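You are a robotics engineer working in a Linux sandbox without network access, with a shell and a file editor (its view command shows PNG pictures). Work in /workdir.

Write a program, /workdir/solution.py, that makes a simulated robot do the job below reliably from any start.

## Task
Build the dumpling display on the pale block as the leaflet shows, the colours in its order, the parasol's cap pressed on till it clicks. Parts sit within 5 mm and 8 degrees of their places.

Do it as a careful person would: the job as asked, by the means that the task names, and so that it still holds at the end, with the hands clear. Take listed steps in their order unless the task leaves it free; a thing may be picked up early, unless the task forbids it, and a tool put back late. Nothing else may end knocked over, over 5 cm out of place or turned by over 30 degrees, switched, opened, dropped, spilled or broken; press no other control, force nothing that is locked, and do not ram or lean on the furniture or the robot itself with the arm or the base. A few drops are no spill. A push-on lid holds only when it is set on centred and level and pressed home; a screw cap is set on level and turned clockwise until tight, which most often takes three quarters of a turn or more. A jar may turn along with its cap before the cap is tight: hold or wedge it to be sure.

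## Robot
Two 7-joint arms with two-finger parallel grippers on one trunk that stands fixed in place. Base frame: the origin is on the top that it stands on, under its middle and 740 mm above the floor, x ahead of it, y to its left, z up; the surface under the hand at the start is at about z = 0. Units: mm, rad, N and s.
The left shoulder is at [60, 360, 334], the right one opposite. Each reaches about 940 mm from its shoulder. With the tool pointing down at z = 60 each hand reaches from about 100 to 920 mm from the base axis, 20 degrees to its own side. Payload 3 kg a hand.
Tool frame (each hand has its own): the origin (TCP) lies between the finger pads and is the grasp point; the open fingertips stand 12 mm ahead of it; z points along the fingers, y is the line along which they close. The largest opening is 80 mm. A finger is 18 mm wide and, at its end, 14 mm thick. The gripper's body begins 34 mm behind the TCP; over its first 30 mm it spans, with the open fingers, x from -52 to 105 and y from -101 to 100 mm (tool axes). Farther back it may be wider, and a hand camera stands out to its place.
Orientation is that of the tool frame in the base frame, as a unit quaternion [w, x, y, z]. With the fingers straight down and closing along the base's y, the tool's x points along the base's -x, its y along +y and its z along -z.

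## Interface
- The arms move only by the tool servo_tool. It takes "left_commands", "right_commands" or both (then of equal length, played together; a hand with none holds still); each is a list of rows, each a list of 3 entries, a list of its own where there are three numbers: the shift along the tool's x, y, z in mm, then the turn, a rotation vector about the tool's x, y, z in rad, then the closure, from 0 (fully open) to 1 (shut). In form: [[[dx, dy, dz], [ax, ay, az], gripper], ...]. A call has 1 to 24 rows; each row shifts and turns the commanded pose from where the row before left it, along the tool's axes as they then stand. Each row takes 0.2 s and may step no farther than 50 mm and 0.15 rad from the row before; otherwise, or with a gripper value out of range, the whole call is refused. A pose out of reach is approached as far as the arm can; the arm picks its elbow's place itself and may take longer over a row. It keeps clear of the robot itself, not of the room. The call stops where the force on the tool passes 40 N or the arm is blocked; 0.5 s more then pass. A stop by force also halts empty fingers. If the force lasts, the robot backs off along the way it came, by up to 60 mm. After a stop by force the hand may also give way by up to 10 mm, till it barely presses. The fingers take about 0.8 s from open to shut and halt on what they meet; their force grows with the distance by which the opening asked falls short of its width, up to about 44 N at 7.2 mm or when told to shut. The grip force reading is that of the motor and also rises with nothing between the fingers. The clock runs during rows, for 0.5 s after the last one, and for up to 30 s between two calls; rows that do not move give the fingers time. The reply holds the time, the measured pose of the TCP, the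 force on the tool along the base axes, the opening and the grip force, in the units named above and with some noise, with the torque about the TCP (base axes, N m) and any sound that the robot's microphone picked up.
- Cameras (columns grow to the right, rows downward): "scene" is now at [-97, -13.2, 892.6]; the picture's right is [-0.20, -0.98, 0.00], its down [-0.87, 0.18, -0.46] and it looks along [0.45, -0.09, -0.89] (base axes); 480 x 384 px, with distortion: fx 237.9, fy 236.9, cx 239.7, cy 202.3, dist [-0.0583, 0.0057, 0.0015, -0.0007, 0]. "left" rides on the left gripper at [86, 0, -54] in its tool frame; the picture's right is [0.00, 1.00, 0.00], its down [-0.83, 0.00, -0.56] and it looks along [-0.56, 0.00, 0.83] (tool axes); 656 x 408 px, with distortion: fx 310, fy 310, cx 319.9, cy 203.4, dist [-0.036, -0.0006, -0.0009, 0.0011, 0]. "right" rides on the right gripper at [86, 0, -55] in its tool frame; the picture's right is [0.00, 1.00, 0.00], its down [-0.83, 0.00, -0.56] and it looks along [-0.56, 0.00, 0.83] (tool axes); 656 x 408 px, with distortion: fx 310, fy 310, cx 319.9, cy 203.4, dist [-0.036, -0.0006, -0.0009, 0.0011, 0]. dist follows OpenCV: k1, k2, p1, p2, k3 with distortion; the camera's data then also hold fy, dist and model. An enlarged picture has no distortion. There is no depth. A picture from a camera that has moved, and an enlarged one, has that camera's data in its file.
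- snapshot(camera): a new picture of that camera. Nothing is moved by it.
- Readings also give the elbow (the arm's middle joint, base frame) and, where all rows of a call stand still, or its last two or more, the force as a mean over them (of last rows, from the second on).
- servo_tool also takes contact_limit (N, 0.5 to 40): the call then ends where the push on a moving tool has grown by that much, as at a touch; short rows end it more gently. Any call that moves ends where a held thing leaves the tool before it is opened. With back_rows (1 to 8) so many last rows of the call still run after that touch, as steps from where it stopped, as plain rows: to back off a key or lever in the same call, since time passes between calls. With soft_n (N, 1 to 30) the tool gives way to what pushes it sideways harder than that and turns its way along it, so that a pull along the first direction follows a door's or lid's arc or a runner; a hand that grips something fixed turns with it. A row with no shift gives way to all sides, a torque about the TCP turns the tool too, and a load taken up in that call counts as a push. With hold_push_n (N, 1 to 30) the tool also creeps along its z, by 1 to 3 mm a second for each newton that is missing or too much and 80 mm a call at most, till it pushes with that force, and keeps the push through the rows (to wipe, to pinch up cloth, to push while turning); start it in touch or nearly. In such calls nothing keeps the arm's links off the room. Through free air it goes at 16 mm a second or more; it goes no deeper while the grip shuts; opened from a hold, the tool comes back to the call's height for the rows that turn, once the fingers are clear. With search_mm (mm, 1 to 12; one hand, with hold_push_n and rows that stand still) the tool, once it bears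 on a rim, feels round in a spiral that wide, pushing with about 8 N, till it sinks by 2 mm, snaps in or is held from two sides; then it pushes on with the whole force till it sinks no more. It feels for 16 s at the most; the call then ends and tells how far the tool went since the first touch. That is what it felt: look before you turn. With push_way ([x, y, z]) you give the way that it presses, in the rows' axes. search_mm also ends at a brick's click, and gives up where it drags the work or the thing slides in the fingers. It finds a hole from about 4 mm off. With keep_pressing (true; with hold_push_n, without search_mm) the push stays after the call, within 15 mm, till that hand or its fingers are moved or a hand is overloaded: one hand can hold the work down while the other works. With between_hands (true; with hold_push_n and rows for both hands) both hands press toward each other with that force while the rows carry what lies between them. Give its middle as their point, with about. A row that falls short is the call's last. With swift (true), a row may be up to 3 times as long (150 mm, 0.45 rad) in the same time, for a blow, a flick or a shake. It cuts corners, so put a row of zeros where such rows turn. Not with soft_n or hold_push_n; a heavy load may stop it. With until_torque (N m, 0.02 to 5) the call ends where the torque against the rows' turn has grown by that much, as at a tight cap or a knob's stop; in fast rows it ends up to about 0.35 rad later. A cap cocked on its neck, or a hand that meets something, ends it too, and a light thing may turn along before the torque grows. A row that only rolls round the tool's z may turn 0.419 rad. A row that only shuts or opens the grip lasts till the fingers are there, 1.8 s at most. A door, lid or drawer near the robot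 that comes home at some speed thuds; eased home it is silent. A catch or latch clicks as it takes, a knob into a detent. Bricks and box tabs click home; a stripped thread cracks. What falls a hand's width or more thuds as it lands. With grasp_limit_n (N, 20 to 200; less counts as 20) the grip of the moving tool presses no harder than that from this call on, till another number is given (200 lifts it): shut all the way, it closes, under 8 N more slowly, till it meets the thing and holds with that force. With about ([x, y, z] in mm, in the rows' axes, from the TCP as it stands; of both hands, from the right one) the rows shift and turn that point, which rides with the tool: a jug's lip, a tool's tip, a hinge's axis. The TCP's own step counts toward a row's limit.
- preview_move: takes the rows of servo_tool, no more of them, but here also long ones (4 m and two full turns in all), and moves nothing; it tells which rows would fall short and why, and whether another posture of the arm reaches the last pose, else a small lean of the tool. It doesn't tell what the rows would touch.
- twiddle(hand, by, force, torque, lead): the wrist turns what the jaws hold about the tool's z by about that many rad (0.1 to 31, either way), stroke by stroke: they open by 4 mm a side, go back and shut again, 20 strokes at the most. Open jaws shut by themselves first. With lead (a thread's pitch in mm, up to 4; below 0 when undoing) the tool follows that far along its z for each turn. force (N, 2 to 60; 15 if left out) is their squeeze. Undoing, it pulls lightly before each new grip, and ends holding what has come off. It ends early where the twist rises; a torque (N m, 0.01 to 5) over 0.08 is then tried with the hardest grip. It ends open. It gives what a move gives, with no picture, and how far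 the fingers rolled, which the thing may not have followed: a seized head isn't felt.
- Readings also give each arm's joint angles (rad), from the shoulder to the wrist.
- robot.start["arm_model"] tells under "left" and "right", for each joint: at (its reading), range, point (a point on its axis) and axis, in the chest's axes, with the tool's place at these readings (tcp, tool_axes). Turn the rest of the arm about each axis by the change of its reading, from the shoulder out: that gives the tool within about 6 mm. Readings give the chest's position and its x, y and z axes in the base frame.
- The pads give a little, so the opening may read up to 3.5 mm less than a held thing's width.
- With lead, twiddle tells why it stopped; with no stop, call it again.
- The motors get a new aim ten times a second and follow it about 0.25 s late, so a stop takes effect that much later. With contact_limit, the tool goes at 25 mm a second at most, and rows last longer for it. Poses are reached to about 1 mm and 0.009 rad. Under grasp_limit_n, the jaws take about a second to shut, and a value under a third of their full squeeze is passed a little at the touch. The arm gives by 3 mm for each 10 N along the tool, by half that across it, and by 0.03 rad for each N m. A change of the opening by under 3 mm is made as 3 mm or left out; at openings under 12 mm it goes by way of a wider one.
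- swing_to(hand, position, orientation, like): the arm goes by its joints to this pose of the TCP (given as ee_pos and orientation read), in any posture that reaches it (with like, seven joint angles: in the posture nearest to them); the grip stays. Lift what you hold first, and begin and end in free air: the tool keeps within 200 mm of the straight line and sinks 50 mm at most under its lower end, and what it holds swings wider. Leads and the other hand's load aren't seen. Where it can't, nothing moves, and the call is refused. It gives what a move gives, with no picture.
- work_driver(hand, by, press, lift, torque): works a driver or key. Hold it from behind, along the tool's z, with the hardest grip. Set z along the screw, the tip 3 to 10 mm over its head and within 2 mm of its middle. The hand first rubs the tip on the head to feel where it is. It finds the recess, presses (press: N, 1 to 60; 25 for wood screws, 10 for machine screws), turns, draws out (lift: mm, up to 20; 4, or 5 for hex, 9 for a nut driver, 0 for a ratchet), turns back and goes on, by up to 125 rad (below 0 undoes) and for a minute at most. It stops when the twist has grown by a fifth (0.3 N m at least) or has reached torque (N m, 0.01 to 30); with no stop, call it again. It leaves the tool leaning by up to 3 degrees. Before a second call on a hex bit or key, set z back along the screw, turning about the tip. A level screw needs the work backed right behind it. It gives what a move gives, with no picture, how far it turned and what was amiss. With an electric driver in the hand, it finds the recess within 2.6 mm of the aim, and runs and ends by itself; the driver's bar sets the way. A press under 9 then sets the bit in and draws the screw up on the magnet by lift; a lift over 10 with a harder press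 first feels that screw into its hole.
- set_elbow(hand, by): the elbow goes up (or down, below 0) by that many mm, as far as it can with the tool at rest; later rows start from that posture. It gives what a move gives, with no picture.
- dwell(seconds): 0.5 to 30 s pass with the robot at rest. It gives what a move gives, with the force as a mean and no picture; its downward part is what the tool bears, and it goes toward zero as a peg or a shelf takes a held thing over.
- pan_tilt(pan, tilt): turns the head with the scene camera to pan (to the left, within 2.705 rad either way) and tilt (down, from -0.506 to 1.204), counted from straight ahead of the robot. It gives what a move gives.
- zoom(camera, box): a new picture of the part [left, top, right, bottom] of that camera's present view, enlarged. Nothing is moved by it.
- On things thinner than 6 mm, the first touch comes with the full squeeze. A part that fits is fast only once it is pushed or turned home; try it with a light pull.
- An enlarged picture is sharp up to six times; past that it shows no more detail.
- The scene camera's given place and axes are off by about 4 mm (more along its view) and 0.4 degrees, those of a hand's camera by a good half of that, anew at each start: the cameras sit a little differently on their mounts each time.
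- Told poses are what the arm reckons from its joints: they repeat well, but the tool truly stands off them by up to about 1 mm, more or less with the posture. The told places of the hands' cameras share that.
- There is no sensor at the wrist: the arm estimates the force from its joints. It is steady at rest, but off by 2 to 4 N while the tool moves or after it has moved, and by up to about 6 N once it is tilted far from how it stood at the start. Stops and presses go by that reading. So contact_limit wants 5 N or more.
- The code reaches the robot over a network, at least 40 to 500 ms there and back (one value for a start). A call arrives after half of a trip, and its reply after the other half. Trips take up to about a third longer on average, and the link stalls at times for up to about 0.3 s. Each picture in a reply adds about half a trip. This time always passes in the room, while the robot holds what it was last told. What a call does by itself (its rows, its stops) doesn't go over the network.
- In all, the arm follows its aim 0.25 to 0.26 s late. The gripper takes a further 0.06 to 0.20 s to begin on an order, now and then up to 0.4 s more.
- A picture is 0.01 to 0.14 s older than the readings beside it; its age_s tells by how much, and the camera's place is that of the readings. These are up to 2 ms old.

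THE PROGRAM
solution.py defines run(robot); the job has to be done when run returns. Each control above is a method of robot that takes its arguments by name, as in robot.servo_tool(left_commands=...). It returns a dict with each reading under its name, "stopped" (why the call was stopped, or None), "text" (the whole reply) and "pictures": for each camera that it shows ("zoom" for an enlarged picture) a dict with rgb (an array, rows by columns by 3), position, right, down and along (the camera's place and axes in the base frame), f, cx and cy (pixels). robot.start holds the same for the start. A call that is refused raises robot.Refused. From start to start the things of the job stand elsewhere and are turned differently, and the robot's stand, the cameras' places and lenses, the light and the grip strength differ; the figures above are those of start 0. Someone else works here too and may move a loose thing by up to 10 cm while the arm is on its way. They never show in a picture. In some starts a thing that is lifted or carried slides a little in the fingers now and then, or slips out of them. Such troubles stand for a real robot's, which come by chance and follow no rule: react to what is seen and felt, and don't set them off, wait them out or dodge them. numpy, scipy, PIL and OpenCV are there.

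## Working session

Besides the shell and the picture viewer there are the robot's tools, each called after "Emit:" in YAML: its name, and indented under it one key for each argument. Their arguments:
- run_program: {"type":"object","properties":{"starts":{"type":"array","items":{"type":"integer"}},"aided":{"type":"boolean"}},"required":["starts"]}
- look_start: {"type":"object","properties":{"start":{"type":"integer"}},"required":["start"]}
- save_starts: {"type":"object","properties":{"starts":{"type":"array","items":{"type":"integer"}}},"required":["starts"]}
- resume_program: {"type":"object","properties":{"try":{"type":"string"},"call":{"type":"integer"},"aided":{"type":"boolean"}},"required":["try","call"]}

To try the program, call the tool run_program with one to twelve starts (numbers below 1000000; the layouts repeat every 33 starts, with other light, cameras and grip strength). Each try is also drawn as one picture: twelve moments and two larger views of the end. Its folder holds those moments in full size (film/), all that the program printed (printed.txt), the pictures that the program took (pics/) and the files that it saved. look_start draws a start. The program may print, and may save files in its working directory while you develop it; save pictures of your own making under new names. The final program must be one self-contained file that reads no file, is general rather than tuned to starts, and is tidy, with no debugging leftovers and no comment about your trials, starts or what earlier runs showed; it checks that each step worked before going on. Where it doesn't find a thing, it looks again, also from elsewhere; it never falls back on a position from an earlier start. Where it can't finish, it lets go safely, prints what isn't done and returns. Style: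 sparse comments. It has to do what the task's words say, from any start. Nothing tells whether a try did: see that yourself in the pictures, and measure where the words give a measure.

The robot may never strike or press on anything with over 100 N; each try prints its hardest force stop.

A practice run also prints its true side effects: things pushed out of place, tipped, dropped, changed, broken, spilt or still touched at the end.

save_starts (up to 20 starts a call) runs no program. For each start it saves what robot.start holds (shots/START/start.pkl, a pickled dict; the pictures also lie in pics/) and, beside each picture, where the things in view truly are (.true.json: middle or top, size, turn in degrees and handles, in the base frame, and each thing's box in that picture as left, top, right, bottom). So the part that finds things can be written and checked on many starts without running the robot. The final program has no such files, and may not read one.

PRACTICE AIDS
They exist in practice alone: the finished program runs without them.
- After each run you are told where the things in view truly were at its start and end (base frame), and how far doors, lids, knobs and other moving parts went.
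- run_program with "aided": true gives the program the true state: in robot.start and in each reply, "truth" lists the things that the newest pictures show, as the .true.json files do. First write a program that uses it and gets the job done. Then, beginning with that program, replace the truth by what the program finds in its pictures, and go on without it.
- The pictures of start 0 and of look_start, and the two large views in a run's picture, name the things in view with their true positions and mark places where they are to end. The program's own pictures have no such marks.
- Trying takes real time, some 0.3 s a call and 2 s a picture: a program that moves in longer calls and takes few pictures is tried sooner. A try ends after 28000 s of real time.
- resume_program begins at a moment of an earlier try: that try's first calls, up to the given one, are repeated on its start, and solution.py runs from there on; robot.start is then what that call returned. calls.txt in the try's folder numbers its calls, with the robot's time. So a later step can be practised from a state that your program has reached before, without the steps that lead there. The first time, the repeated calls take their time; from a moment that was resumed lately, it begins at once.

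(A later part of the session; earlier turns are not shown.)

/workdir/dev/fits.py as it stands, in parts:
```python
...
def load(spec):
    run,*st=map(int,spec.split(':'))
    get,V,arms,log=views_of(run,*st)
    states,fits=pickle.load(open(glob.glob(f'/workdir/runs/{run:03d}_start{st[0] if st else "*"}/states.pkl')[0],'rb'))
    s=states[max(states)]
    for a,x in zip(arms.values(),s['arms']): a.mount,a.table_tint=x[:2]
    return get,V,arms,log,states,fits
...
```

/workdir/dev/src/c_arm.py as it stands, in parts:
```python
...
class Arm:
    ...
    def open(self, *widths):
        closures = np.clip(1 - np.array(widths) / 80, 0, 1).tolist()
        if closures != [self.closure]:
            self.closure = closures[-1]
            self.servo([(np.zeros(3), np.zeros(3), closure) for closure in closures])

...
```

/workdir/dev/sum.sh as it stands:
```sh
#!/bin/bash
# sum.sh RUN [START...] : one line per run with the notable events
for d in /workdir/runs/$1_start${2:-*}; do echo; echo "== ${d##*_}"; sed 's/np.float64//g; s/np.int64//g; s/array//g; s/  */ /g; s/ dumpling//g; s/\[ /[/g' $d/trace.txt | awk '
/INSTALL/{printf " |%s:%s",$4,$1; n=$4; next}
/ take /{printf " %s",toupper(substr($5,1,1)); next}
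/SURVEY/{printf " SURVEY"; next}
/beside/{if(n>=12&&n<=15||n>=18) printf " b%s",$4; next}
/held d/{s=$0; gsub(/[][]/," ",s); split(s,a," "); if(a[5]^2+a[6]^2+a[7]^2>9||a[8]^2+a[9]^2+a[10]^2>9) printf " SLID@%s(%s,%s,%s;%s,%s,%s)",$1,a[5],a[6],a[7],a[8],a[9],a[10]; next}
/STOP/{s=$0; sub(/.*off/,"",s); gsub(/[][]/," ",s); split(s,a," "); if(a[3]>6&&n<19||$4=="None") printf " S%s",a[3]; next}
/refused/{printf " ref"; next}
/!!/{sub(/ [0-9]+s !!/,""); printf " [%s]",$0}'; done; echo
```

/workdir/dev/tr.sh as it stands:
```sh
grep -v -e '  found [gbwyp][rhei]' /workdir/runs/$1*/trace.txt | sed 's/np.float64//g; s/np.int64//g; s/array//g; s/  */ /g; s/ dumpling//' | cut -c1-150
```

Emit:
run_program:
  starts: [56,57,60,61,62,63,64,65]
  aided: true

```text
start 56: the program ran to its end; ended at 799 s after 418 calls; force stops 0; side effects: none; picture: runs/046_start56/film.png
truly, at the start (base frame, mm): bamboo stick middle [406.0, -360.0, 85.0], turned -96.0 degrees; bamboo stick middle [402.0, -404.0, 85.0], turned -96.0 degrees; bamboo stick middle [397.0, -449.0, 85.0], turned -96.0 degrees; green dumpling middle [425.0, 173.0, 18.0], turned -91.0 degrees; white dumpling middle [551.0, 233.0, 18.0], turned -91.0 degrees; pink dumpling middle [366.0, 298.0, 18.0], turned -91.0 degrees; brown dumpling middle [487.0, 172.0, 18.0], turned -91.0 degrees; yellow dumpling middle [428.0, 297.0, 18.0], turned -91.0 degrees; green dumpling middle [490.0, 296.0, 18.0], turned -91.0 degrees; green dumpling middle [365.0, 236.0, 18.0], turned -91.0 degrees; white dumpling middle [489.0, 234.0, 18.0], turned -91.0 degrees; pink dumpling middle [549.0, 171.0, 18.0], turned -91.0 degrees; brown dumpling middle [363.0, 174.0, 18.0], turned -91.0 degrees; yellow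 dumpling middle [552.0, 295.0, 18.0], turned -91.0 degrees; green dumpling middle [427.0, 235.0, 18.0], turned -91.0 degrees; blue sign middle [469.0, -386.0, 63.0], turned -96.0 degrees
truly, at the end (base frame, mm): bamboo stick middle [360.0, -7.0, 85.0], turned -90.0 degrees; bamboo stick middle [360.0, -62.0, 85.0], turned -90.0 degrees; bamboo stick middle [360.0, -117.0, 85.0], turned -90.0 degrees; bamboo stick middle [360.0, -172.0, 85.0], turned -90.0 degrees; green dumpling middle [360.0, -172.0, 135.0], turned -106.0 degrees; white dumpling middle [359.0, -7.0, 108.0], turned -137.0 degrees; pink dumpling middle [359.0, -6.0, 135.0], turned -92.0 degrees; brown dumpling middle [360.0, -62.0, 81.0], turned -111.0 degrees; yellow dumpling middle [360.0, -62.0, 108.0], turned -120.0 degrees; green dumpling middle [360.0, -117.0, 81.0], turned -133.0 degrees; green dumpling middle [360.0, -7.0, 81.0], turned -120.0 degrees; white dumpling middle [359.0, -118.0, 108.0], turned -168.0 degrees; pink dumpling middle [359.0, -118.0, 135.0], turned -166.0 degrees; brown dumpling middle [360.0, -172.0, 81.0], turned -136.0 degrees; yellow dumpling middle [360.0, -172.0, 108.0], turned 164.0 degrees; green dumpling middle [359.0, -62.0, 135.0], turned -106.0 degrees
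heard 413 snap
calls 418 real 1558 in calls 1297
robot time 799

start 57: the program ran to its end; ended at 908 s after 439 calls; force stops 0; side effects: none; picture: runs/046_start57/film.png
truly, at the start (base frame, mm): bamboo stick middle [398.0, -382.0, 85.0], turned -91.0 degrees; bamboo stick middle [397.0, -427.0, 85.0], turned -91.0 degrees; bamboo stick middle [397.0, -472.0, 85.0], turned -91.0 degrees; bamboo stick middle [396.0, -517.0, 85.0], turned -91.0 degrees; green dumpling middle [234.0, 209.0, 18.0], turned -109.0 degrees; white dumpling middle [371.0, 227.0, 18.0], turned -109.0 degrees; pink dumpling middle [216.0, 346.0, 18.0], turned -109.0 degrees; brown dumpling middle [292.0, 189.0, 18.0], turned -109.0 degrees; yellow dumpling middle [275.0, 326.0, 18.0], turned -109.0 degrees; green dumpling middle [333.0, 306.0, 18.0], turned -109.0 degrees; green dumpling middle [196.0, 288.0, 18.0], turned -109.0 degrees; white dumpling middle [313.0, 247.0, 18.0], turned -109.0 degrees; pink dumpling middle [351.0, 168.0, 18.0], turned -109.0 degrees; brown dumpling middle [175.0, 229.0, 18.0], turned -109.0 degrees; yellow dumpling middle [392.0, 285.0, 18.0], turned -109.0 degrees; green dumpling middle [254.0, 267.0, 18.0], turned -109.0 degrees
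truly, at the end (base frame, mm): bamboo stick middle [360.0, -7.0, 85.0], turned -90.0 degrees; bamboo stick middle [360.0, -62.0, 85.0], turned -90.0 degrees; bamboo stick middle [360.0, -117.0, 85.0], turned -90.0 degrees; bamboo stick middle [360.0, -172.0, 85.0], turned -90.0 degrees; green dumpling middle [360.0, -7.0, 81.0], turned -139.0 degrees; white dumpling middle [360.0, -6.0, 108.0], turned -154.0 degrees; pink dumpling middle [359.0, -117.0, 135.0], turned -154.0 degrees; brown dumpling middle [361.0, -62.0, 81.0], turned -94.0 degrees; yellow dumpling middle [360.0, -172.0, 108.0], turned -107.0 degrees; green dumpling middle [360.0, -62.0, 135.0], turned -79.0 degrees; green dumpling middle [359.0, -172.0, 135.0], turned -94.0 degrees; white dumpling middle [360.0, -117.0, 108.0], turned -139.0 degrees; pink dumpling middle [361.0, -7.0, 135.0], turned -169.0 degrees; brown dumpling middle [360.0, -172.0, 81.0], turned -48.0 degrees; yellow dumpling middle [360.0, -61.0, 108.0], turned -80.0 degrees; green dumpling middle [360.0, -117.0, 81.0], turned -139.0 degrees
yellow dumpling: the yellow dumpling is not where it was
heard 434 snap
calls 439 real 1766 in calls 1450
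robot time 907

start 60: the program ran to its end; ended at 645 s after 427 calls; force stops 0; side effects: none; picture: runs/046_start60/film.png
truly, at the start (base frame, mm): bamboo stick middle [343.0, -195.0, 85.0], turned -79.0 degrees; bamboo stick middle [352.0, -239.0, 85.0], turned -79.0 degrees; bamboo stick middle [360.0, -283.0, 85.0], turned -79.0 degrees; bamboo stick middle [369.0, -327.0, 85.0], turned -79.0 degrees; green dumpling middle [334.0, 362.0, 18.0], turned -106.0 degrees; white dumpling middle [470.0, 387.0, 18.0], turned -106.0 degrees; pink dumpling middle [309.0, 498.0, 18.0], turned -106.0 degrees; brown dumpling middle [394.0, 345.0, 18.0], turned -106.0 degrees; yellow dumpling middle [368.0, 481.0, 18.0], turned -106.0 degrees; green dumpling middle [428.0, 464.0, 18.0], turned -106.0 degrees; green dumpling middle [291.0, 438.0, 18.0], turned -106.0 degrees; white dumpling middle [411.0, 404.0, 18.0], turned -106.0 degrees; pink dumpling middle [453.0, 327.0, 18.0], turned -106.0 degrees; brown dumpling middle [274.0, 379.0, 18.0], turned -106.0 degrees; yellow dumpling middle [487.0, 447.0, 18.0], turned -106.0 degrees; green dumpling middle [351.0, 421.0, 18.0], turned -106.0 degrees
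truly, at the end (base frame, mm): bamboo stick middle [360.0, 143.0, 85.0], turned -90.0 degrees; bamboo stick middle [360.0, 88.0, 85.0], turned -90.0 degrees; bamboo stick middle [360.0, 33.0, 85.0], turned 90.0 degrees; bamboo stick middle [360.0, -22.0, 85.0], turned -90.0 degrees; green dumpling middle [359.0, 88.0, 135.0], turned 164.0 degrees; white dumpling middle [359.0, 143.0, 108.0], turned -133.0 degrees; pink dumpling middle [360.0, 33.0, 135.0], turned 149.0 degrees; brown dumpling middle [360.0, 89.0, 81.0], turned 152.0 degrees; yellow dumpling middle [360.0, 88.0, 108.0], turned 166.0 degrees; green dumpling middle [359.0, 143.0, 81.0], turned -178.0 degrees; green dumpling middle [360.0, -22.0, 135.0], turned -167.0 degrees; white dumpling middle [361.0, 33.0, 108.0], turned -134.0 degrees; pink dumpling middle [361.0, 143.0, 135.0], turned -121.0 degrees; brown dumpling middle [359.0, -22.0, 81.0], turned 179.0 degrees; yellow dumpling middle [360.0, -22.0, 108.0], turned 102.0 degrees; green dumpling middle [361.0, 32.0, 81.0], turned 178.0 degrees
heard 422 snap
calls 427 real 1270 in calls 1040
robot time 645

start 61: the program ran to its end; ended at 847 s after 462 calls; force stops 0; side effects: none; picture: runs/046_start61/film.png
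truly, at the start (base frame, mm): green dumpling middle [308.0, 259.0, 18.0], turned -78.0 degrees; white dumpling middle [416.0, 345.0, 18.0], turned -78.0 degrees; pink dumpling middle [221.0, 367.0, 18.0], turned -78.0 degrees; brown dumpling middle [369.0, 272.0, 18.0], turned -78.0 degrees; yellow dumpling middle [282.0, 380.0, 18.0], turned -78.0 degrees; green dumpling middle [343.0, 393.0, 18.0], turned -78.0 degrees; green dumpling middle [235.0, 306.0, 18.0], turned -78.0 degrees; white dumpling middle [356.0, 332.0, 18.0], turned -78.0 degrees; pink dumpling middle [429.0, 285.0, 18.0], turned -78.0 degrees; brown dumpling middle [248.0, 246.0, 18.0], turned -78.0 degrees; yellow dumpling middle [403.0, 406.0, 18.0], turned -78.0 degrees; green dumpling middle [295.0, 319.0, 18.0], turned -78.0 degrees; blue sign middle [404.0, -283.0, 63.0], turned -55.0 degrees; parasol pole middle [457.0, -359.0, 102.0], turned -55.0 degrees; parasol canopy middle [212.0, -171.0, 19.0], turned 96.0 degrees; display leaflet middle [602.0, 39.0, 133.0], turned -86.0 degrees
truly, at the end (base frame, mm): bamboo stick middle [360.0, -72.0, 85.0], turned -90.0 degrees; green dumpling middle [359.0, -72.0, 135.0], turned -62.0 degrees; white dumpling middle [359.0, 94.0, 108.0], turned -90.0 degrees; pink dumpling middle [361.0, -17.0, 135.0], turned 148.0 degrees; brown dumpling middle [357.0, 39.0, 81.0], turned -93.0 degrees; yellow dumpling middle [356.0, 39.0, 108.0], turned -48.0 degrees; green dumpling middle [360.0, 93.0, 81.0], turned -93.0 degrees; green dumpling middle [356.0, 38.0, 135.0], turned 117.0 degrees; white dumpling middle [360.0, -17.0, 108.0], turned -123.0 degrees; pink dumpling middle [361.0, 94.0, 135.0], turned -138.0 degrees; brown dumpling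 middle [360.0, -72.0, 81.0], turned -94.0 degrees; yellow dumpling middle [360.0, -71.0, 108.0], turned -108.0 degrees; green dumpling middle [360.0, -18.0, 81.0], turned 133.0 degrees; blue sign middle [360.0, 150.0, 63.0], turned -90.0 degrees; parasol pole middle [378.0, -147.0, 102.0], turned -26.0 degrees; parasol canopy middle [377.0, -148.0, 165.0], turned 100.0 degrees
cap: the cap is not seen in its place
canopy: the canopy is not where it was
heard 457 snap
calls 462 real 1635 in calls 1375
robot time 846

start 62: the program ran to its end; ended at 676 s after 417 calls; force stops 0; side effects: none; picture: runs/046_start62/film.png
truly, at the start (base frame, mm): bamboo stick middle [339.0, -256.0, 85.0], turned -105.0 degrees; bamboo stick middle [327.0, -299.0, 85.0], turned -105.0 degrees; bamboo stick middle [315.0, -343.0, 85.0], turned -105.0 degrees; bamboo stick middle [303.0, -386.0, 85.0], turned -105.0 degrees; green dumpling middle [262.0, 293.0, 18.0], turned -103.0 degrees; white dumpling middle [397.0, 327.0, 18.0], turned -103.0 degrees; brown dumpling middle [322.0, 280.0, 18.0], turned -103.0 degrees; yellow dumpling middle [289.0, 414.0, 18.0], turned -103.0 degrees; green dumpling middle [350.0, 401.0, 18.0], turned -103.0 degrees; green dumpling middle [215.0, 367.0, 18.0], turned -103.0 degrees; white dumpling middle [336.0, 340.0, 18.0], turned -103.0 degrees; pink dumpling middle [383.0, 266.0, 18.0], turned -103.0 degrees; brown dumpling middle [201.0, 307.0, 18.0], turned -103.0 degrees; yellow dumpling middle [410.0, 387.0, 18.0], turned -103.0 degrees; green dumpling middle [276.0, 354.0, 18.0], turned -103.0 degrees; blue sign middle [396.0, -292.0, 63.0], turned -105.0 degrees
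truly, at the end (base frame, mm): bamboo stick middle [360.0, 93.0, 85.0], turned -90.0 degrees; bamboo stick middle [360.0, 38.0, 85.0], turned -90.0 degrees; bamboo stick middle [358.0, -17.0, 85.0], turned -90.0 degrees; bamboo stick middle [360.0, -72.0, 85.0], turned -90.0 degrees; green dumpling middle [359.0, -17.0, 81.0], turned 168.0 degrees; white dumpling middle [358.0, -16.0, 108.0], turned -163.0 degrees; pink dumpling middle [357.0, -17.0, 135.0], turned -162.0 degrees; brown dumpling middle [361.0, 38.0, 81.0], turned -134.0 degrees; yellow dumpling middle [360.0, 38.0, 108.0], turned -148.0 degrees; green dumpling middle [360.0, 38.0, 135.0], turned 152.0 degrees; green dumpling middle [361.0, -71.0, 135.0], turned 123.0 degrees; white dumpling middle [361.0, 93.0, 108.0], turned -179.0 degrees; pink dumpling middle [359.0, 93.0, 135.0], turned -118.0 degrees; brown dumpling middle [360.0, -72.0, 81.0], turned -109.0 degrees; yellow dumpling middle [360.0, -71.0, 108.0], turned 92.0 degrees; green dumpling middle [361.0, 93.0, 81.0], turned -134.0 degrees
heard 412 snap
calls 417 real 1429 in calls 1171
robot time 676

start 63: the program ran to its end; ended at 692 s after 468 calls; force stops 0; side effects: none; picture: runs/046_start63/film.png
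truly, at the start (base frame, mm): bamboo stick middle [342.0, -320.0, 85.0], turned -110.0 degrees; green dumpling middle [396.0, 335.0, 18.0], turned -85.0 degrees; white dumpling middle [514.0, 407.0, 18.0], turned -85.0 degrees; pink dumpling middle [324.0, 454.0, 18.0], turned -85.0 degrees; brown dumpling middle [457.0, 340.0, 18.0], turned -85.0 degrees; yellow dumpling middle [385.0, 459.0, 18.0], turned -85.0 degrees; green dumpling middle [447.0, 464.0, 18.0], turned -85.0 degrees; green dumpling middle [329.0, 392.0, 18.0], turned -85.0 degrees; white dumpling middle [452.0, 402.0, 18.0], turned -85.0 degrees; pink dumpling middle [519.0, 345.0, 18.0], turned -85.0 degrees; brown dumpling middle [334.0, 330.0, 18.0], turned -85.0 degrees; yellow dumpling middle [509.0, 469.0, 18.0], turned -85.0 degrees; green dumpling middle [391.0, 397.0, 18.0], turned -85.0 degrees; blue sign middle [443.0, -234.0, 63.0], turned -110.0 degrees; parasol pole middle [411.0, -320.0, 102.0], turned -110.0 degrees; parasol canopy middle [124.0, -107.0, 19.0], turned -122.0 degrees
truly, at the end (base frame, mm): bamboo stick middle [357.0, 143.0, 85.0], turned -90.0 degrees; bamboo stick middle [362.0, 88.0, 85.0], turned -89.0 degrees; bamboo stick middle [360.0, 33.0, 85.0], turned 90.0 degrees; bamboo stick middle [362.0, -22.0, 85.0], turned -90.0 degrees; green dumpling middle [360.0, 33.0, 81.0], turned -100.0 degrees; white dumpling middle [360.0, 33.0, 108.0], turned 165.0 degrees; pink dumpling middle [361.0, 33.0, 135.0], turned 139.0 degrees; brown dumpling middle [361.0, 88.0, 81.0], turned 170.0 degrees; yellow dumpling middle [362.0, -23.0, 108.0], turned 155.0 degrees; green dumpling middle [363.0, 88.0, 135.0], turned -132.0 degrees; green dumpling middle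 [357.0, 143.0, 81.0], turned -100.0 degrees; white dumpling middle [356.0, 143.0, 108.0], turned -116.0 degrees; pink dumpling middle [355.0, 143.0, 135.0], turned -71.0 degrees; brown dumpling middle [361.0, -22.0, 81.0], turned -84.0 degrees; yellow dumpling middle [362.0, 88.0, 108.0], turned 171.0 degrees; green dumpling middle [364.0, -23.0, 135.0], turned -131.0 degrees
heard 463 snap
calls 468 real 1481 in calls 1227
robot time 692

start 64: the program ran to its end; ended at 690 s after 430 calls; force stops 0; side effects: none; picture: runs/046_start64/film.png
truly, at the start (base frame, mm): bamboo stick middle [376.0, -387.0, 85.0], turned -91.0 degrees; bamboo stick middle [376.0, -432.0, 85.0], turned -91.0 degrees; green dumpling middle [289.0, 226.0, 18.0], turned -81.0 degrees; white dumpling middle [402.0, 306.0, 18.0], turned -81.0 degrees; pink dumpling middle [209.0, 339.0, 18.0], turned -81.0 degrees; brown dumpling middle [350.0, 235.0, 18.0], turned -81.0 degrees; yellow dumpling middle [270.0, 348.0, 18.0], turned -81.0 degrees; green dumpling middle [331.0, 358.0, 18.0], turned -81.0 degrees; green dumpling middle [218.0, 278.0, 18.0], turned -81.0 degrees; white dumpling middle [341.0, 296.0, 18.0], turned -81.0 degrees; pink dumpling middle [411.0, 244.0, 18.0], turned -81.0 degrees; brown dumpling middle [227.0, 216.0, 18.0], turned -81.0 degrees; yellow dumpling middle [393.0, 367.0, 18.0], turned -81.0 degrees; green dumpling middle [279.0, 287.0, 18.0], turned -81.0 degrees; blue sign middle [442.0, -318.0, 63.0], turned -91.0 degrees; parasol pole middle [441.0, -410.0, 102.0], turned -91.0 degrees
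truly, at the end (base frame, mm): bamboo stick middle [312.0, 43.0, 85.0], turned -90.0 degrees; bamboo stick middle [310.0, -12.0, 85.0], turned -90.0 degrees; bamboo stick middle [312.0, -122.0, 85.0], turned -90.0 degrees; green dumpling middle [314.0, -122.0, 135.0], turned -157.0 degrees; white dumpling middle [314.0, -67.0, 108.0], turned -126.0 degrees; pink dumpling middle [314.0, -67.0, 135.0], turned -67.0 degrees; brown dumpling middle [310.0, -11.0, 81.0], turned -92.0 degrees; yellow dumpling middle [314.0, -122.0, 108.0], turned -113.0 degrees; green dumpling middle [310.0, -12.0, 135.0], turned 159.0 degrees; green dumpling middle [313.0, -67.0, 81.0], turned -65.0 degrees; white dumpling middle [312.0, 42.0, 108.0], turned -126.0 degrees; pink dumpling middle [313.0, 42.0, 135.0], turned 175.0 degrees; brown dumpling middle [313.0, -122.0, 81.0], turned -94.0 degrees; yellow dumpling middle [310.0, -11.0, 108.0], turned -91.0 degrees; green dumpling middle [312.0, 43.0, 81.0], turned -81.0 degrees; blue sign middle [310.0, 100.0, 63.0], turned -90.0 degrees
heard 425 snap
calls 430 real 1315 in calls 1089
robot time 690

start 65: the program ran to its end; ended at 514 s after 300 calls; force stops 0; side effects: none; picture: runs/046_start65/film.png
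truly, at the start (base frame, mm): bamboo stick middle [355.0, -321.0, 85.0], turned -88.0 degrees; bamboo stick middle [357.0, -366.0, 85.0], turned -88.0 degrees; bamboo stick middle [359.0, -410.0, 85.0], turned -88.0 degrees; bamboo stick middle [360.0, -455.0, 85.0], turned -88.0 degrees; green dumpling middle [269.0, 211.0, 18.0], turned -111.0 degrees; white dumpling middle [407.0, 225.0, 18.0], turned -111.0 degrees; pink dumpling middle [255.0, 349.0, 18.0], turned -111.0 degrees; brown dumpling middle [327.0, 189.0, 18.0], turned -111.0 degrees; yellow dumpling middle [313.0, 327.0, 18.0], turned -111.0 degrees; green dumpling middle [371.0, 305.0, 18.0], turned -111.0 degrees; green dumpling middle [233.0, 291.0, 18.0], turned -111.0 degrees; white dumpling middle [349.0, 247.0, 18.0], turned -111.0 degrees; pink dumpling middle [385.0, 167.0, 18.0], turned -111.0 degrees; brown dumpling middle [211.0, 233.0, 18.0], turned -111.0 degrees; yellow dumpling middle [429.0, 283.0, 18.0], turned -111.0 degrees; green dumpling middle [291.0, 269.0, 18.0], turned -111.0 degrees
truly, at the end (base frame, mm): bamboo stick middle [360.0, -7.0, 85.0], turned -90.0 degrees; bamboo stick middle [360.0, -62.0, 85.0], turned -90.0 degrees; bamboo stick middle [256.0, -258.0, 4.0], turned -117.0 degrees; bamboo stick middle [360.0, -455.0, 85.0], turned -88.0 degrees; green dumpling middle [269.0, 211.0, 18.0], turned -111.0 degrees; white dumpling middle [407.0, 225.0, 18.0], turned -111.0 degrees; pink dumpling middle [255.0, 349.0, 18.0], turned -111.0 degrees; brown dumpling middle [327.0, 189.0, 18.0], turned -111.0 degrees; yellow dumpling middle [313.0, 327.0, 18.0], turned -111.0 degrees; green dumpling middle [371.0, 305.0, 18.0], turned -111.0 degrees; green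 dumpling middle [233.0, 291.0, 18.0], turned -111.0 degrees; white dumpling middle [349.0, 247.0, 18.0], turned -111.0 degrees; pink dumpling middle [385.0, 167.0, 18.0], turned -111.0 degrees; brown dumpling middle [211.0, 233.0, 18.0], turned -111.0 degrees; yellow dumpling middle [429.0, 283.0, 18.0], turned -111.0 degrees; green dumpling middle [291.0, 269.0, 18.0], turned -111.0 degrees
stick: the right arm was stopped on its way
stick: the stick is not where it was
stick: the stick is not where it was
stick: the stick is not where it was
stick: the stick is not where it was
stick: the stick is not where it was
stick: the stick is not where it was
stick: the stick is not where it was
Stopped: the stick could not be put in its place. Not done: stick, stick, green dumpling, brown dumpling, green dumpling, brown dumpling, white dumpling, yellow dumpling, white dumpling, yellow dumpling, pink dumpling, green dumpling, pink dumpling, green dumpling, sign, pole, canopy, cap
calls 300 real 1197 in calls 738
robot time 514
```

```bash
cd /workdir; dev/sum.sh 046; dev/tr.sh 046_start65 | awk '/INSTALL 2/{p=1} p' | head -60
```

```text
== start56
 SURVEY R |0:62 R |1:80 R |2:98 R |3:116 R |4:133 L |5:150 L |6:166 L |7:182 L |8:198 L |9:214 L |10:230 L |11:246 L |12:263 L b1.1 |13:281 L b1.2 |14:299 L b1.6 |15:318 L b0.8 |16:336 L |17:357 R |18:379 R b0.6 |19:398 R b0.5
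== start57
 SURVEY |0:49 R |1:66 R |2:85 R |3:105 R |4:123 R |5:140 L |6:157 R |7:175 L |8:193 L |9:209 R [213 grip the yellow is not where it was] SURVEY L |10:246 L |11:262 R |12:280 L b1.5 |13:298 R b1.1 |14:316 L b0.9 |15:334 L b0.3 |16:352 R |17:378 R |18:397 R ref b0.4 |19:417 R b0.9
== start60
 SURVEY |0:46 R |1:63 R |2:83 R |3:100 R S21.6 |4:130 L |5:148 L |6:163 L |7:179 L |8:195 L |9:211 L |10:228 L |11:244 L |12:260 L b0.9 |13:278 L b0.1 |14:295 L b3.6 L b1.2 |15:323 L b1.1 |16:341 R |17:363 R |18:382 L b0.9 |19:403 R b1.1
== start61
 SURVEY R [63 confirm the cap is not seen in its place] |0:63 R |1:85 R |2:105 R S22.7 |3:135 R |4:156 L SLID@168(0.6,1.1,1.2;-2.6,4.2,-0.8) |5:179 L |6:195 L |7:211 L SLID@222(-1.5,-0.5,0.9;3.9,0.4,1.7) |8:229 L |9:245 L |10:261 L |11:276 L |12:290 L b0.5 |13:308 L b3.3 |14:325 L b0.4 |15:343 R b2.0 |16:363 L |17:385 R |18:407 R [411 grip the canopy is not where it was] SURVEY R b0.9 |19:439 L b1.2
== start62
 SURVEY |0:52 R |1:72 L |2:93 L |3:113 L |4:129 R |5:147 R |6:163 R |7:179 R |8:195 L SLID@207(-0.6,-0.7,0.9;3.1,-0.4,1.3) |9:215 L |10:230 L SLID@240(0.9,0.,0.1;0.4,3.6,-0.) |11:247 L |12:263 L b1.3 |13:281 L b0.8 |14:298 L b3.0 |15:316 L b0.7 |16:334 R |17:357 R |18:375 L b1.7 |19:394 L b0.9
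== start63
 SURVEY |0:46 R |1:66 R |2:85 R |3:104 R S22.3 |4:133 L |5:150 L |6:166 L |7:182 L |8:199 L |9:216 L |10:232 L |11:247 L |12:264 L b3.4 L b3.7 L b4.0 L b4.6 |13:309 L b2.7 |14:328 L SLID@339(0.1,1.2,0.7;-4.4,4.2,1.4) b0.7 |15:352 L b3.1 |16:370 R |17:392 R |18:411 R b1.9 R b199.4 |19:449 R b2.4
== start64
 SURVEY |0:45 R |1:65 R |2:84 R |3:103 R |4:123 R |5:140 L |6:157 R |7:174 L |8:190 L |9:206 L |10:222 L |11:237 L |12:253 L b2.9 |13:271 L b0.6 |14:289 L b2.7 |15:307 L b3.7 L b4.1 L b3.0 |16:343 L |17:366 R |18:387 R b1.3 |19:407 R b0.6
== start65
 SURVEY |0:45 R |1:65 R |2:84 R [94 swing the right arm was stopped on its way] [94 give the right arm was stopped on its way] [94 give the stick slipped out] SURVEY R [123 grip the stick is not where it was] SURVEY L [154 grip the stick is not where it was] SURVEY R [185 grip the stick is not where it was] SURVEY L [216 grip the stick is not where it was] SURVEY R [247 grip the stick is not where it was] SURVEY L [272 grip the stick is not where it was] SURVEY L [298 grip the stick is not where it was]
84 136s INSTALL 2 stick
84 136s take stick right [ 0. 0. 128. 63.5 -153.3 8.4] at [ 362.8 -409.8 9.4]
87 140s fit rack 0.69 d [-0.1 -0.3 -0.1] [ 0. 0. -0.1]
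87 140s fit stick 0.88 d [-0.3 0.1 -0. ] [ 0.3 -1. -0.3]
88 143s slide 9 off [-0.2 0.3 0.8] F [1.8, 0.4, -1.1] w 24.4 
89 145s took w 3.2 inhand [-33. 0.7 124.5 -63.6 153.7 -8.6]
91 146s fit rack 0.79 d [-0.3 -0.4 -0. ] [0. 0. 0.]
92 148s drawn [1.9, 1.4, -2.0]
92 148s give stick block
94 151s !! swing the right arm was stopped on its way
94 151s !! give the right arm was stopped on its way
94 151s give stick rack
94 151s !! give the stick slipped out
94 151s SURVEY 1
98 153s fixtures block [359.9 -94.2 -90. ] leaflet [ 583.1 -168.6 -3.1] tray [ 318.1 258.3 -110.6] rack [ 390.2 -384.6 -87.4] ((752.0242515199958), (6
100 153s fit stick 0.42 d [0. 0. 0.] [ 0. -0. 0.]
100 153s fit stick 0.73 d [1.3 4.5 0. ] [-2.3 0. 0.1]
119 153s found canopy (([ 217. , -183.6, -0. ]), ([0., 0., 1.]))
120 153s found cap (([ 202.3, -504.6, 8. ]), ([ 1. , -0.3, 0. ]))
120 153s take stick right [ 0. 0. 128. -63.5 153.3 8.4] at [ 361.3 -411. 10. ]
123 205s fit rack 0.82 d [ 0.3 1. -0.2] [ 0. 0. -0.2]
123 205s fit stick 0.14 d [0.2 1. 0.1] [-2.2 0.2 -0. ]
123 205s !! grip the stick is not where it was
123 205s SURVEY 1
128 212s fixtures block [359.9 -94.2 -90. ] leaflet [ 582.6 -169. -3.1] tray [ 319.9 256.8 -110.7] rack [ 389.9 -384.8 -87.7] ((752.0242515199958), (6
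130 212s fit stick 0.42 d [0. 0. 0.] [-0. 0. -0.]
130 212s fit stick 0.74 d [1.4 3.5 0. ] [-3. -0.1 0.3]
149 212s found canopy (([ 216.6, -184.1, 0. ]), ([0., 0., 1.]))
150 212s found cap (([ 201.6, -504.9, 8. ]), ([ 1. , -0.3, 0. ]))
150 212s take stick left [ 0. 0. 128. -32.2 162.1 4.2] at [ 360.9 -411. 10. ]
154 259s fit rack 0.58 d [ 0.7 2. -0.1] [0. 0. 0.1]
154 259s fit stick 0.18 d [ 0.1 0.6 -0. ] [ 0.3 -2.2 0. ]
154 259s !! grip the stick is not where it was
154 259s SURVEY 1
160 267s fixtures block [359.9 -94.2 -90. ] leaflet [ 582.5 -169.2 -3.1] tray [ 319.8 256.9 -110.7] rack [ 389.8 -385. -87.7] ((752.0242515199958), (6
162 267s fit stick 0.42 d [0. 0. 0.] [-0. 0. -0.]
162 267s fit stick 0.71 d [1.4 3.6 0. ] [-3. -0.1 0.4]
181 267s found canopy (([ 216.6, -184.1, 0. ]), ([0., 0., 1.]))
182 267s found cap (([ 201.6, -504.9, 8. ]), ([ 1. , -0.3, 0. ]))
182 267s take stick right [ 0. 0. 128. -119.3 119.3 15.7] at [ 360.8 -411.2 10. ]
185 308s fit rack 0.61 d [ 0.9 0.4 -0.1] [0. 0. 0.2]
185 308s fit stick 0.23 d [0.6 0.1 0. ] [-1.8 -0.5 0.1]
185 308s !! grip the stick is not where it was
185 308s SURVEY 1
190 315s fixtures block [359.9 -94.2 -90. ] leaflet [ 583.2 -168.9 -3.3] tray [ 321.9 259. -110.9] rack [ 389.6 -383.9 -87.8] ((752.0242515199958), (6
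192 315s fit stick 0.42 d [0. 0. 0.] [-0. -0. 0.]
192 315s fit stick 0.75 d [1.5 3.5 0. ] [-3. -0.2 0.1]
211 315s found canopy (([ 217.1, -182.3, 0. ]), ([0., 0., 1.]))
212 315s found cap (([ 201. , -503.1, 8. ]), ([ 1. , -0.3, 0. ]))
212 315s take stick left [ 0. 0. 128. 32.2 -162.1 4.2] at [ 360.6 -410. 10. ]
216 363s fit rack 0.75 d [ 0.9 0. -0.1] [0. 0. 0.1]
216 363s fit stick 0.32 d [ 1.8 -0.3 0. ] [1.1 0.6 0.3]
216 363s !! grip the stick is not where it was
216 363s SURVEY 1
222 372s fixtures block [359.9 -94.2 -90. ] leaflet [ 583.3 -168.9 -3.3] tray [ 322.1 259.1 -110.9] rack [ 389.6 -383.8 -87.7] ((752.0242515199958), (
224 372s fit stick 0.42 d [0. 0. 0.] [-0. 0. 0.]
224 372s fit stick 0.72 d [1.5 3.5 0. ] [-2.9 -0.1 0.1]
243 372s found canopy (([ 217.1, -182.3, 0. ]), ([0., 0., 1.]))
244 372s found cap (([ 201. , -503.1, 8. ]), ([ 1. , -0.3, 0. ]))
244 372s take stick right [ 0. 0. 128. 141.9 -94.8 18.7] at [ 360.6 -410. 10. ]
```

```bash
cd /workdir; python3 - <<'P'
import pickle
s,log=pickle.load(open('runs/046_start65/log.pkl','rb'))[:2]
for k in range(90,97):
    n,kw,r,t=log[k]
    print(k+1,n,str(kw)[:400])
    if isinstance(r,dict): print('   ', r['text'].replace('\n',' | ')[-900:] if k in (91,92,93) else '')
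    else: print(r)
P
python3 - 46:65 87 100 123 162 < dev/fits.py
```

```text
91 zoom {'camera': 'right', 'box': [37, 6, 607, 361]}
    
92 servo_tool {'right_commands': [[[6.8639501281160165, 0.31777530410571586, -26.02599317231352], [-0.0024563421336984276, -0.005339926808639928, -0.002030488496334687], 1.0]]}
    t: 147.7 | left_ee_pos: [400.0, 340.2, 600.1] | left_orientation: [-0.208, -0.001, 0.978, 0.001] | left_contact_force: [-0.7, 1.9, 0.2] | left_wrist_torque: [-0.17, -0.03, 0.25] | left_gripper_width: 0.0 | left_grip_force: 28.3 | left_joint angles: [0.115, -0.293, -0.054, 1.644, 0.012, 2.21, 0.073] | left_elbow: [48.1, 366.0, 660.0] | right_ee_pos: [362.2, -410.0, 192.7] | right_orientation: [-0.118, 0.364, 0.923, 0.045] | right_contact_force: [1.9, 1.4, -2.0] | right_wrist_torque: [-0.21, 0.2, -0.05] | right_gripper_width: 3.2 | right_grip_force: 35.6 | right_joint angles: [-0.202, -0.384, -0.021, 2.838, 0.15, 0.913, 0.424] | right_elbow: [19.1, -353.0, 657.9] | right joints allow a turn about the tool's z of: [1.745, -5.061] | chest position: [0.0, -0.1, 334.1] | chest axes: [[1.0, 0.0, 0.0], [0.0, 1.0, 0.0], [0.0, 0.0, 1.0]] | head pan, tilt: [-0.077, 1.105]
93 swing_to {'hand': 'right', 'position': [359.68179580193083, -115.91001845775989, 187.2728233514965], 'orientation': [-0.11926157071198243, 0.37983759553285085, 0.9161573894718614, 0.04642969402480763], 'like': [0.6094552851678616, -0.19593821770287542, 0.00596588616249838, 2.7083237687482584, 0.39059871628064935, 0.7175197291812022, 1.0941125053899794]}
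     left_ee_pos: [399.7, 340.8, 600.1] | left_orientation: [-0.208, -0.002, 0.978, 0.0] | left_contact_force: [-0.3, 2.4, 0.7] | left_wrist_torque: [-0.1, 0.23, 0.2] | left_gripper_width: 0.0 | left_grip_force: 27.9 | left_joint angles: [0.115, -0.295, -0.056, 1.644, 0.012, 2.21, 0.073] | left_elbow: [48.1, 366.0, 660.0] | right_ee_pos: [393.7, -284.3, 191.5] | right_orientation: [-0.112, 0.371, 0.921, 0.038] | right_contact_force: [-0.4, -0.1, 0.7] | right_wrist_torque: [-0.05, -0.13, 0.01] | right_gripper_width: 0.0 | right_grip_force: 24.8 | right_joint angles: [0.15, -0.298, 0.007, 2.777, 0.246, 0.833, 0.74] | right_elbow: [46.0, -360.9, 660.1] | chest position: [0.1, 0.1, 334.1] | chest axes: [[1.0, 0.0005, 0.0], [-0.0005, 1.0, 0.0001], [0.0, -0.0001, 1.0]] | head pan, tilt: [-0.077, 1.105] | stopped (right hand): the held thing left the tool; the commanded pose is now the measured one
94 swing_to {'hand': 'right', 'position': [362.2, -410.0, 192.7], 'orientation': [-0.11797794018758424, 0.3639319510871253, 0.9228274473994963, 0.04499158735967208], 'like': [-0.202, -0.384, -0.021, 2.838, 0.15, 0.913, 0.424]}
    t: 150.7 | left_ee_pos: [400.0, 339.7, 600.2] | left_orientation: [-0.208, -0.001, 0.978, 0.001] | left_contact_force: [-0.3, 2.9, 0.6] | left_wrist_torque: [-0.23, 0.02, 0.32] | left_gripper_width: 0.0 | left_grip_force: 28.0 | left_joint angles: [0.115, -0.293, -0.054, 1.642, 0.014, 2.21, 0.073] | left_elbow: [48.1, 366.0, 660.0] | right_ee_pos: [362.1, -410.4, 193.1] | right_orientation: [-0.118, 0.367, 0.922, 0.045] | right_contact_force: [0.3, 0.4, -1.2] | right_wrist_torque: [-0.13, 0.13, 0.0] | right_gripper_width: 0.0 | right_grip_force: 24.7 | right_joint angles: [-0.202, -0.386, -0.023, 2.838, 0.148, 0.913, 0.431] | right_elbow: [18.0, -352.9, 657.9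] | chest position: [0.0, -0.1, 334.1] | chest axes: [[1.0, -0.0001, 0.0], [0.0001, 1.0, 0.0], [0.0, 0.0, 1.0]] | head pan, tilt: [-0.077, 1.105]
95 swing_to {'hand': 'right', 'position': [400.0, -340.0, 600.0], 'orientation': [-0.20791169081775934, 0.0, 0.9781476007338056, 0.0], 'like': [0.10299846768918099, -0.2938138899228902, -0.04530296954740221, 1.6441866664919018, 0.015264134501179985, 2.2089229073357872, 0.06889107861129844]}
    
96 snapshot {'camera': 'scene'}
    
97 snapshot {'camera': 'left'}
    
```

View /tmp/o.png

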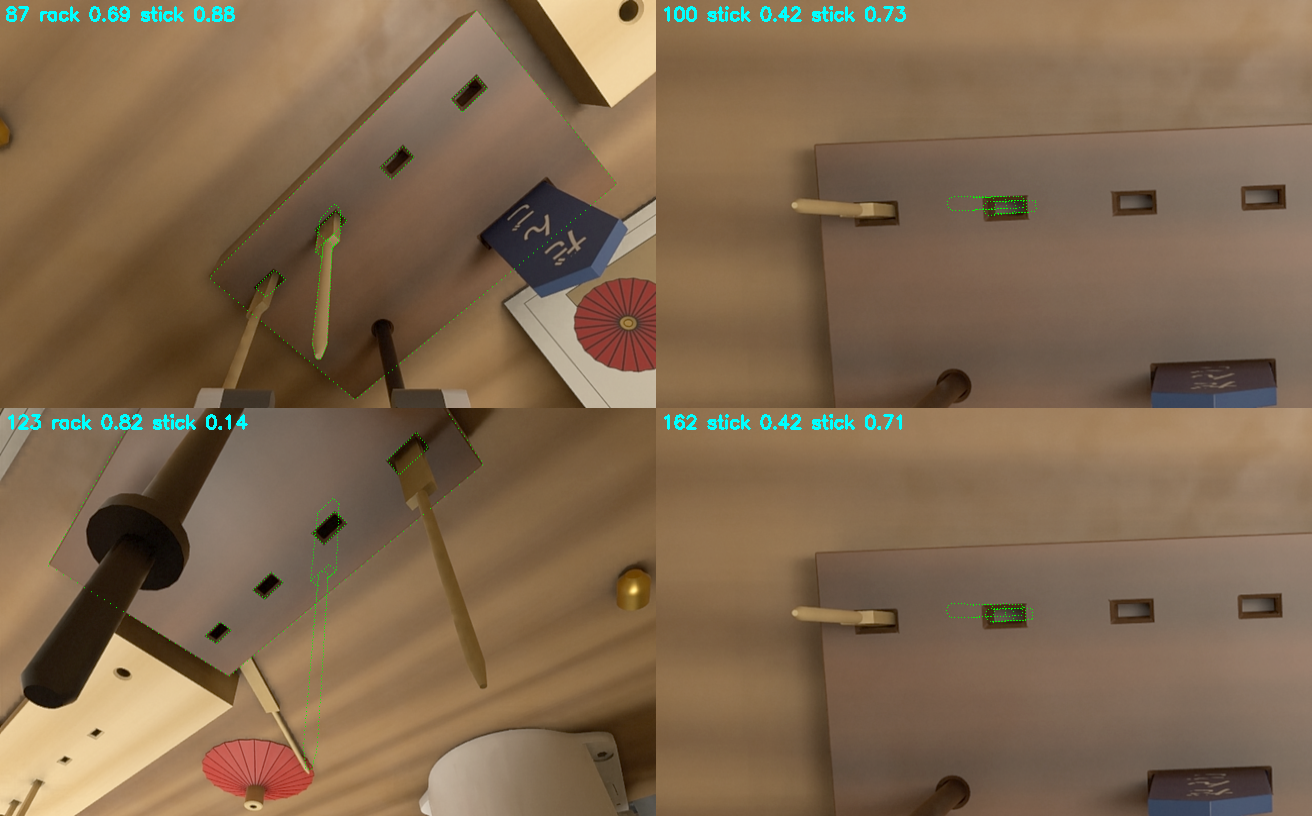

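```bash
cd /workdir; python3 - <<'P'
import pickle, numpy as np
s,log=pickle.load(open('runs/046_start63/log.pkl','rb'))[:2]
for k in range(262,312):
    n,kw,r,t=log[k]
    if not isinstance(r,dict): continue
    if n=='zoom':
        th=[t for t in r.get('truth',[]) if abs(t['centre'][1]-143)<10 and abs(t['centre'][0]-360)<10]
        print(k+1,'zoom',[(t['name'][:5],t['centre'][0],t['centre'][1]) for t in th])
    else: print(k+1,n[:5],r['left_ee_pos'],r['left_contact_force'],r['left_gripper_width'],r['stopped'] and 'STOP')
print([t for t in log[275][2].get('truth',[])][:1], log[275][0])
P
dev/tr.sh 046_start63 | awk '/INSTALL 12/{p=1} /INSTALL 13/{p=0} p'
```

```text
263 servo [355.7, -24.6, 207.0] [1.1, -0.6, -1.6] 42.9 None
264 zoom [('bambo', 357.0, 143.0), ('green', 357.0, 143.0), ('white', 356.0, 143.0)]
265 swing [387.1, 210.7, 320.2] [2.1, -2.0, -0.5] 42.9 None
266 swing [520.7, 349.6, 79.7] [-0.3, -2.0, 0.0] 42.9 None
267 zoom [('bambo', 357.0, 143.0), ('green', 357.0, 143.0), ('white', 356.0, 143.0)]
268 servo [519.8, 345.8, 25.5] [0.3, 1.4, -0.3] 42.9 None
269 servo [519.8, 345.8, 25.5] [0.5, 1.3, -0.1] 29.9 None
270 servo [518.8, 345.8, 79.7] [0.3, 0.2, -1.4] 29.9 None
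271 swing [384.9, 205.8, 319.9] [-0.3, -0.9, -2.2] 29.9 None
272 swing [356.0, 144.6, 208.0] [0.8, 0.0, -0.3] 29.9 None
273 zoom [('bambo', 357.0, 143.0), ('green', 357.0, 143.0), ('white', 356.0, 143.0), ('pink ', 356.0, 144.0)]
274 dwell [356.0, 144.7, 208.0] [1.0, 0.1, -0.2] 29.9 None
275 zoom [('bambo', 357.0, 143.0), ('green', 357.0, 143.0), ('white', 356.0, 143.0), ('pink ', 356.0, 144.0)]
276 servo [353.7, 142.6, 187.5] [0.9, 0.3, -0.4] 29.9 None
277 servo [356.1, 143.1, 144.1] [0.8, -1.1, -0.6] 29.9 None
278 servo [358.1, 142.9, 144.6] [-1.5, -2.0, -1.5] 29.9 None
279 servo [362.6, 142.2, 144.3] [-2.2, -2.2, -1.3] 29.9 None
280 servo [362.6, 142.3, 144.3] [-1.5, -2.6, -0.4] 42.9 None
281 servo [362.6, 142.5, 207.6] [-1.1, -1.1, -0.9] 42.9 None
282 zoom [('bambo', 358.0, 143.0), ('green', 357.0, 143.0), ('white', 357.0, 143.0), ('pink ', 357.0, 143.0)]
283 swing [357.5, 142.9, 197.9] [0.4, -0.3, -1.0] 42.9 None
284 zoom [('bambo', 358.0, 143.0), ('green', 357.0, 143.0), ('white', 357.0, 143.0), ('pink ', 357.0, 143.0)]
285 servo [356.7, 144.1, 141.5] [-0.5, 0.0, -1.8] 42.9 None
286 servo [356.7, 143.8, 141.5] [0.2, -0.2, -0.9] 29.9 None
287 servo [356.0, 142.7, 142.3] [0.5, -1.3, -0.8] 29.9 None
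288 servo [361.8, 143.3, 141.6] [-0.2, -2.1, 0.0] 29.9 None
289 servo [361.8, 143.3, 141.5] [0.1, -2.2, -0.2] 42.9 None
290 servo [361.9, 143.9, 196.2] [0.1, 0.1, -2.6] 42.9 None
291 zoom [('bambo', 358.0, 143.0), ('green', 357.0, 143.0), ('white', 357.0, 143.0), ('pink ', 357.0, 143.0)]
292 swing [357.4, 143.7, 197.6] [0.9, -2.5, -0.7] 42.9 None
293 zoom [('bambo', 358.0, 143.0), ('green', 357.0, 143.0), ('white', 357.0, 143.0), ('pink ', 357.0, 143.0)]
294 servo [356.2, 143.3, 142.2] [0.7, -1.0, 1.8] 42.9 None
295 servo [356.2, 143.3, 142.2] [0.7, -1.1, 2.1] 29.9 None
296 servo [356.6, 141.9, 142.6] [0.9, 1.4, 1.3] 29.9 None
297 servo [361.3, 142.8, 142.5] [0.5, -0.5, -0.5] 29.9 None
298 servo [361.7, 143.7, 141.7] [-0.5, -1.2, -1.3] 42.9 None
299 servo [361.1, 143.1, 197.4] [-1.0, -1.0, -2.9] 42.9 None
300 zoom [('bambo', 358.0, 143.0), ('green', 357.0, 143.0), ('white', 357.0, 143.0), ('pink ', 357.0, 143.0)]
301 swing [356.6, 143.2, 197.9] [1.0, -0.9, 0.1] 42.9 None
302 zoom [('bambo', 358.0, 143.0), ('green', 357.0, 143.0), ('white', 357.0, 143.0), ('pink ', 357.0, 143.0)]
303 servo [356.2, 142.7, 141.6] [-0.8, -1.4, -0.4] 42.9 None
304 servo [356.2, 142.7, 141.6] [-0.8, -1.4, -0.4] 29.9 None
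305 servo [356.8, 142.4, 142.2] [-1.4, -1.7, -1.7] 29.9 None
306 servo [362.3, 142.6, 141.7] [-2.0, -1.3, 2.6] 29.9 None
307 servo [362.3, 142.7, 141.1] [-0.8, -2.4, -0.2] 42.9 None
308 servo [361.9, 142.8, 196.2] [0.3, -0.7, -1.4] 42.9 None
309 zoom [('bambo', 358.0, 143.0), ('green', 357.0, 143.0), ('white', 357.0, 143.0), ('pink ', 356.0, 143.0)]
310 swing [362.8, 141.6, 221.7] [0.8, -1.9, -0.9] 42.9 None
311 swing [446.5, 465.7, 77.2] [0.6, -1.2, -0.4] 42.9 None
312 zoom [('bambo', 358.0, 143.0), ('green', 357.0, 143.0), ('white', 357.0, 143.0), ('pink ', 356.0, 143.0)]
[{'name': 'bamboo stick', 'centre': [357.0, 143.0, 85.0], 'size': [11.0, 4.0, 150.0], 'yaw': -90.0, 'tilt': 2, 'foot_top_z': [10.0, 160.0]}] servo_tool
264 396s INSTALL 12 pink
264 396s take pink left [ -0. 0. 21. 0. 180. 0.] at [521.1 349.4 3.8]
267 402s fit pink 0.86 d [-2.2 -3.5 -0.2] [0. 0. 0.]
268 405s slide 9 off [ 0.9 -0. 0.9] F [0.3, 1.4, -0.3] w 42.9 
269 407s took w 29.9 inhand [ -0.7 -0. 21.9 -0. -179.7 -0.1]
270 408s give pink stick
273 412s held d [0.3 0.1 0.1] [ 0.2 0.6 -0. ]
275 414s fit block 0.75 d [ 0.3 -1.6 -0. ] [ 0. 0. -0.]
275 414s fit stick 0.68 d [-1.2 0.1 0. ] [-0. 0.4 0.1]
276 416s settled [-0.4 -0.6 -0.4]
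277 418s slide 8 off [ 0.1 0. -0.3] F [0.8, -1.1, -0.6] w 29.9 
278 419s slide 8 off [0.3 0.5 0.4] F [-1.5, -2.0, -1.5] w 29.9 
279 420s slide 8 off [-0.5 -0.2 0.1] F [-2.2, -2.2, -1.3] w 29.9 
282 423s fit block 0.86 d [-0.3 0.4 -0. ] [ 0. 0. -0.]
282 423s fit stick 0.68 d [-2.2 0.5 0. ] [ 0.1 -0.4 -0. ]
282 423s fit pink 0.78 d [-0.5 0.3 -0.6] [ 0.2 -1. 0. ]
282 423s beside 3.4 base [-0.1 -1.3]
282 423s take pink left [ -0. 0. 21. 0. 180. 0.] at [358. 143. 121.5]
284 424s fit block 0.87 d [-0.1 0.3 0. ] [ 0. 0. -0.1]
284 424s fit stick 0.65 d [-2.3 0.4 -0.1] [ 0.2 0.8 -0.1]
284 424s fit pink 0.77 d [-0.3 0.3 -0.5] [ 0.2 -1.1 0. ]
285 428s slide 9 off [ 0. 0.6 -0.5] F [-0.5, 0.0, -1.8] w 42.9 
286 429s took w 29.9 inhand [ 0.1 0.1 20.5 0.1 -179.9 0.3]
287 430s slide 8 off [-0.3 -0.4 0.7] F [0.5, -1.3, -0.8] w 29.9 
288 431s slide 8 off [0.2 0.2 0. ] F [-0.2, -2.1, 0.0] w 29.9 
291 434s fit block 0.85 d [ 0.1 -0.4 0. ] [0. 0. 0.]
291 434s fit stick 0.68 d [-2.1 0.5 0.1] [-0. -0.5 -0. ]
291 434s fit pink 0.73 d [-0.6 0.3 -0.6] [ 0. -0.8 0. ]
291 434s beside 3.7 base [-0.2 -1.4]
291 434s take pink left [ -0. 0. 21. 0. 180. 0.] at [357.8 143.2 121.5]
293 436s fit block 0.85 d [0.1 0.1 0. ] [ 0. 0. -0.1]
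293 436s fit stick 0.68 d [-2.1 0.5 -0.1] [0.2 0.7 0. ]
293 436s fit pink 0.76 d [-0.3 0.2 -0.5] [ 0.3 -0.9 0. ]
294 439s slide 9 off [-0.3 -0.2 0.2] F [0.7, -1.0, 1.8] w 42.9 
295 441s took w 29.9 inhand [ 0.4 -0.1 21.2 -0. -179.7 -0.3]
296 442s slide 8 off [ 0.2 -0.9 0.3] F [0.9, 1.4, 1.3] w 29.9 
297 443s slide 8 off [-0.4 -0. 0.2] F [0.5, -0.5, -0.5] w 29.9 
300 446s fit block 0.84 d [0.1 0. 0. ] [0. 0. 0.1]
300 446s fit stick 0.69 d [-1.4 0.6 0. ] [ 0.3 -1.1 0. ]
300 446s fit pink 0.78 d [-0.4 0.1 -0.4] [-0. -0.7 -0. ]
300 446s beside 4.0 base [ 0. -1.7]
300 446s take pink left [ -0. 0. 21. 0. 180. 0.] at [357.4 142.8 121.6]
302 447s fit block 0.83 d [-0.2 -0.2 0. ] [ 0. 0. -0.]
302 447s fit stick 0.68 d [-1.5 0.6 -0.1] [0.1 0.6 0. ]
302 447s fit pink 0.77 d [-0.4 0.2 -0.6] [ 0.1 -0.7 0. ]
303 451s slide 9 off [ 0.2 -0.3 -0.3] F [-0.8, -1.4, -0.4] w 42.9 
304 453s took w 29.9 inhand [ -0.3 0. 20.7 0.1 179.8 -0.1]
305 454s slide 8 off [-0. -0.2 0.5] F [-1.4, -1.7, -1.7] w 29.9 
306 455s slide 8 off [ 0.2 -0. 0. ] F [-2.0, -1.3, 2.6] w 29.9 
309 457s fit block 0.84 d [-0.1 -0.1 -0. ] [ 0. 0. -0.]
309 457s fit stick 0.71 d [-0.8 0.6 0. ] [ 0.1 -1.5 0. ]
309 457s fit pink 0.75 d [-0.5 0.2 -0.5] [ 0. -0.4 0. ]
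309 457s beside 4.6 base [-0.2 -2. ]
```

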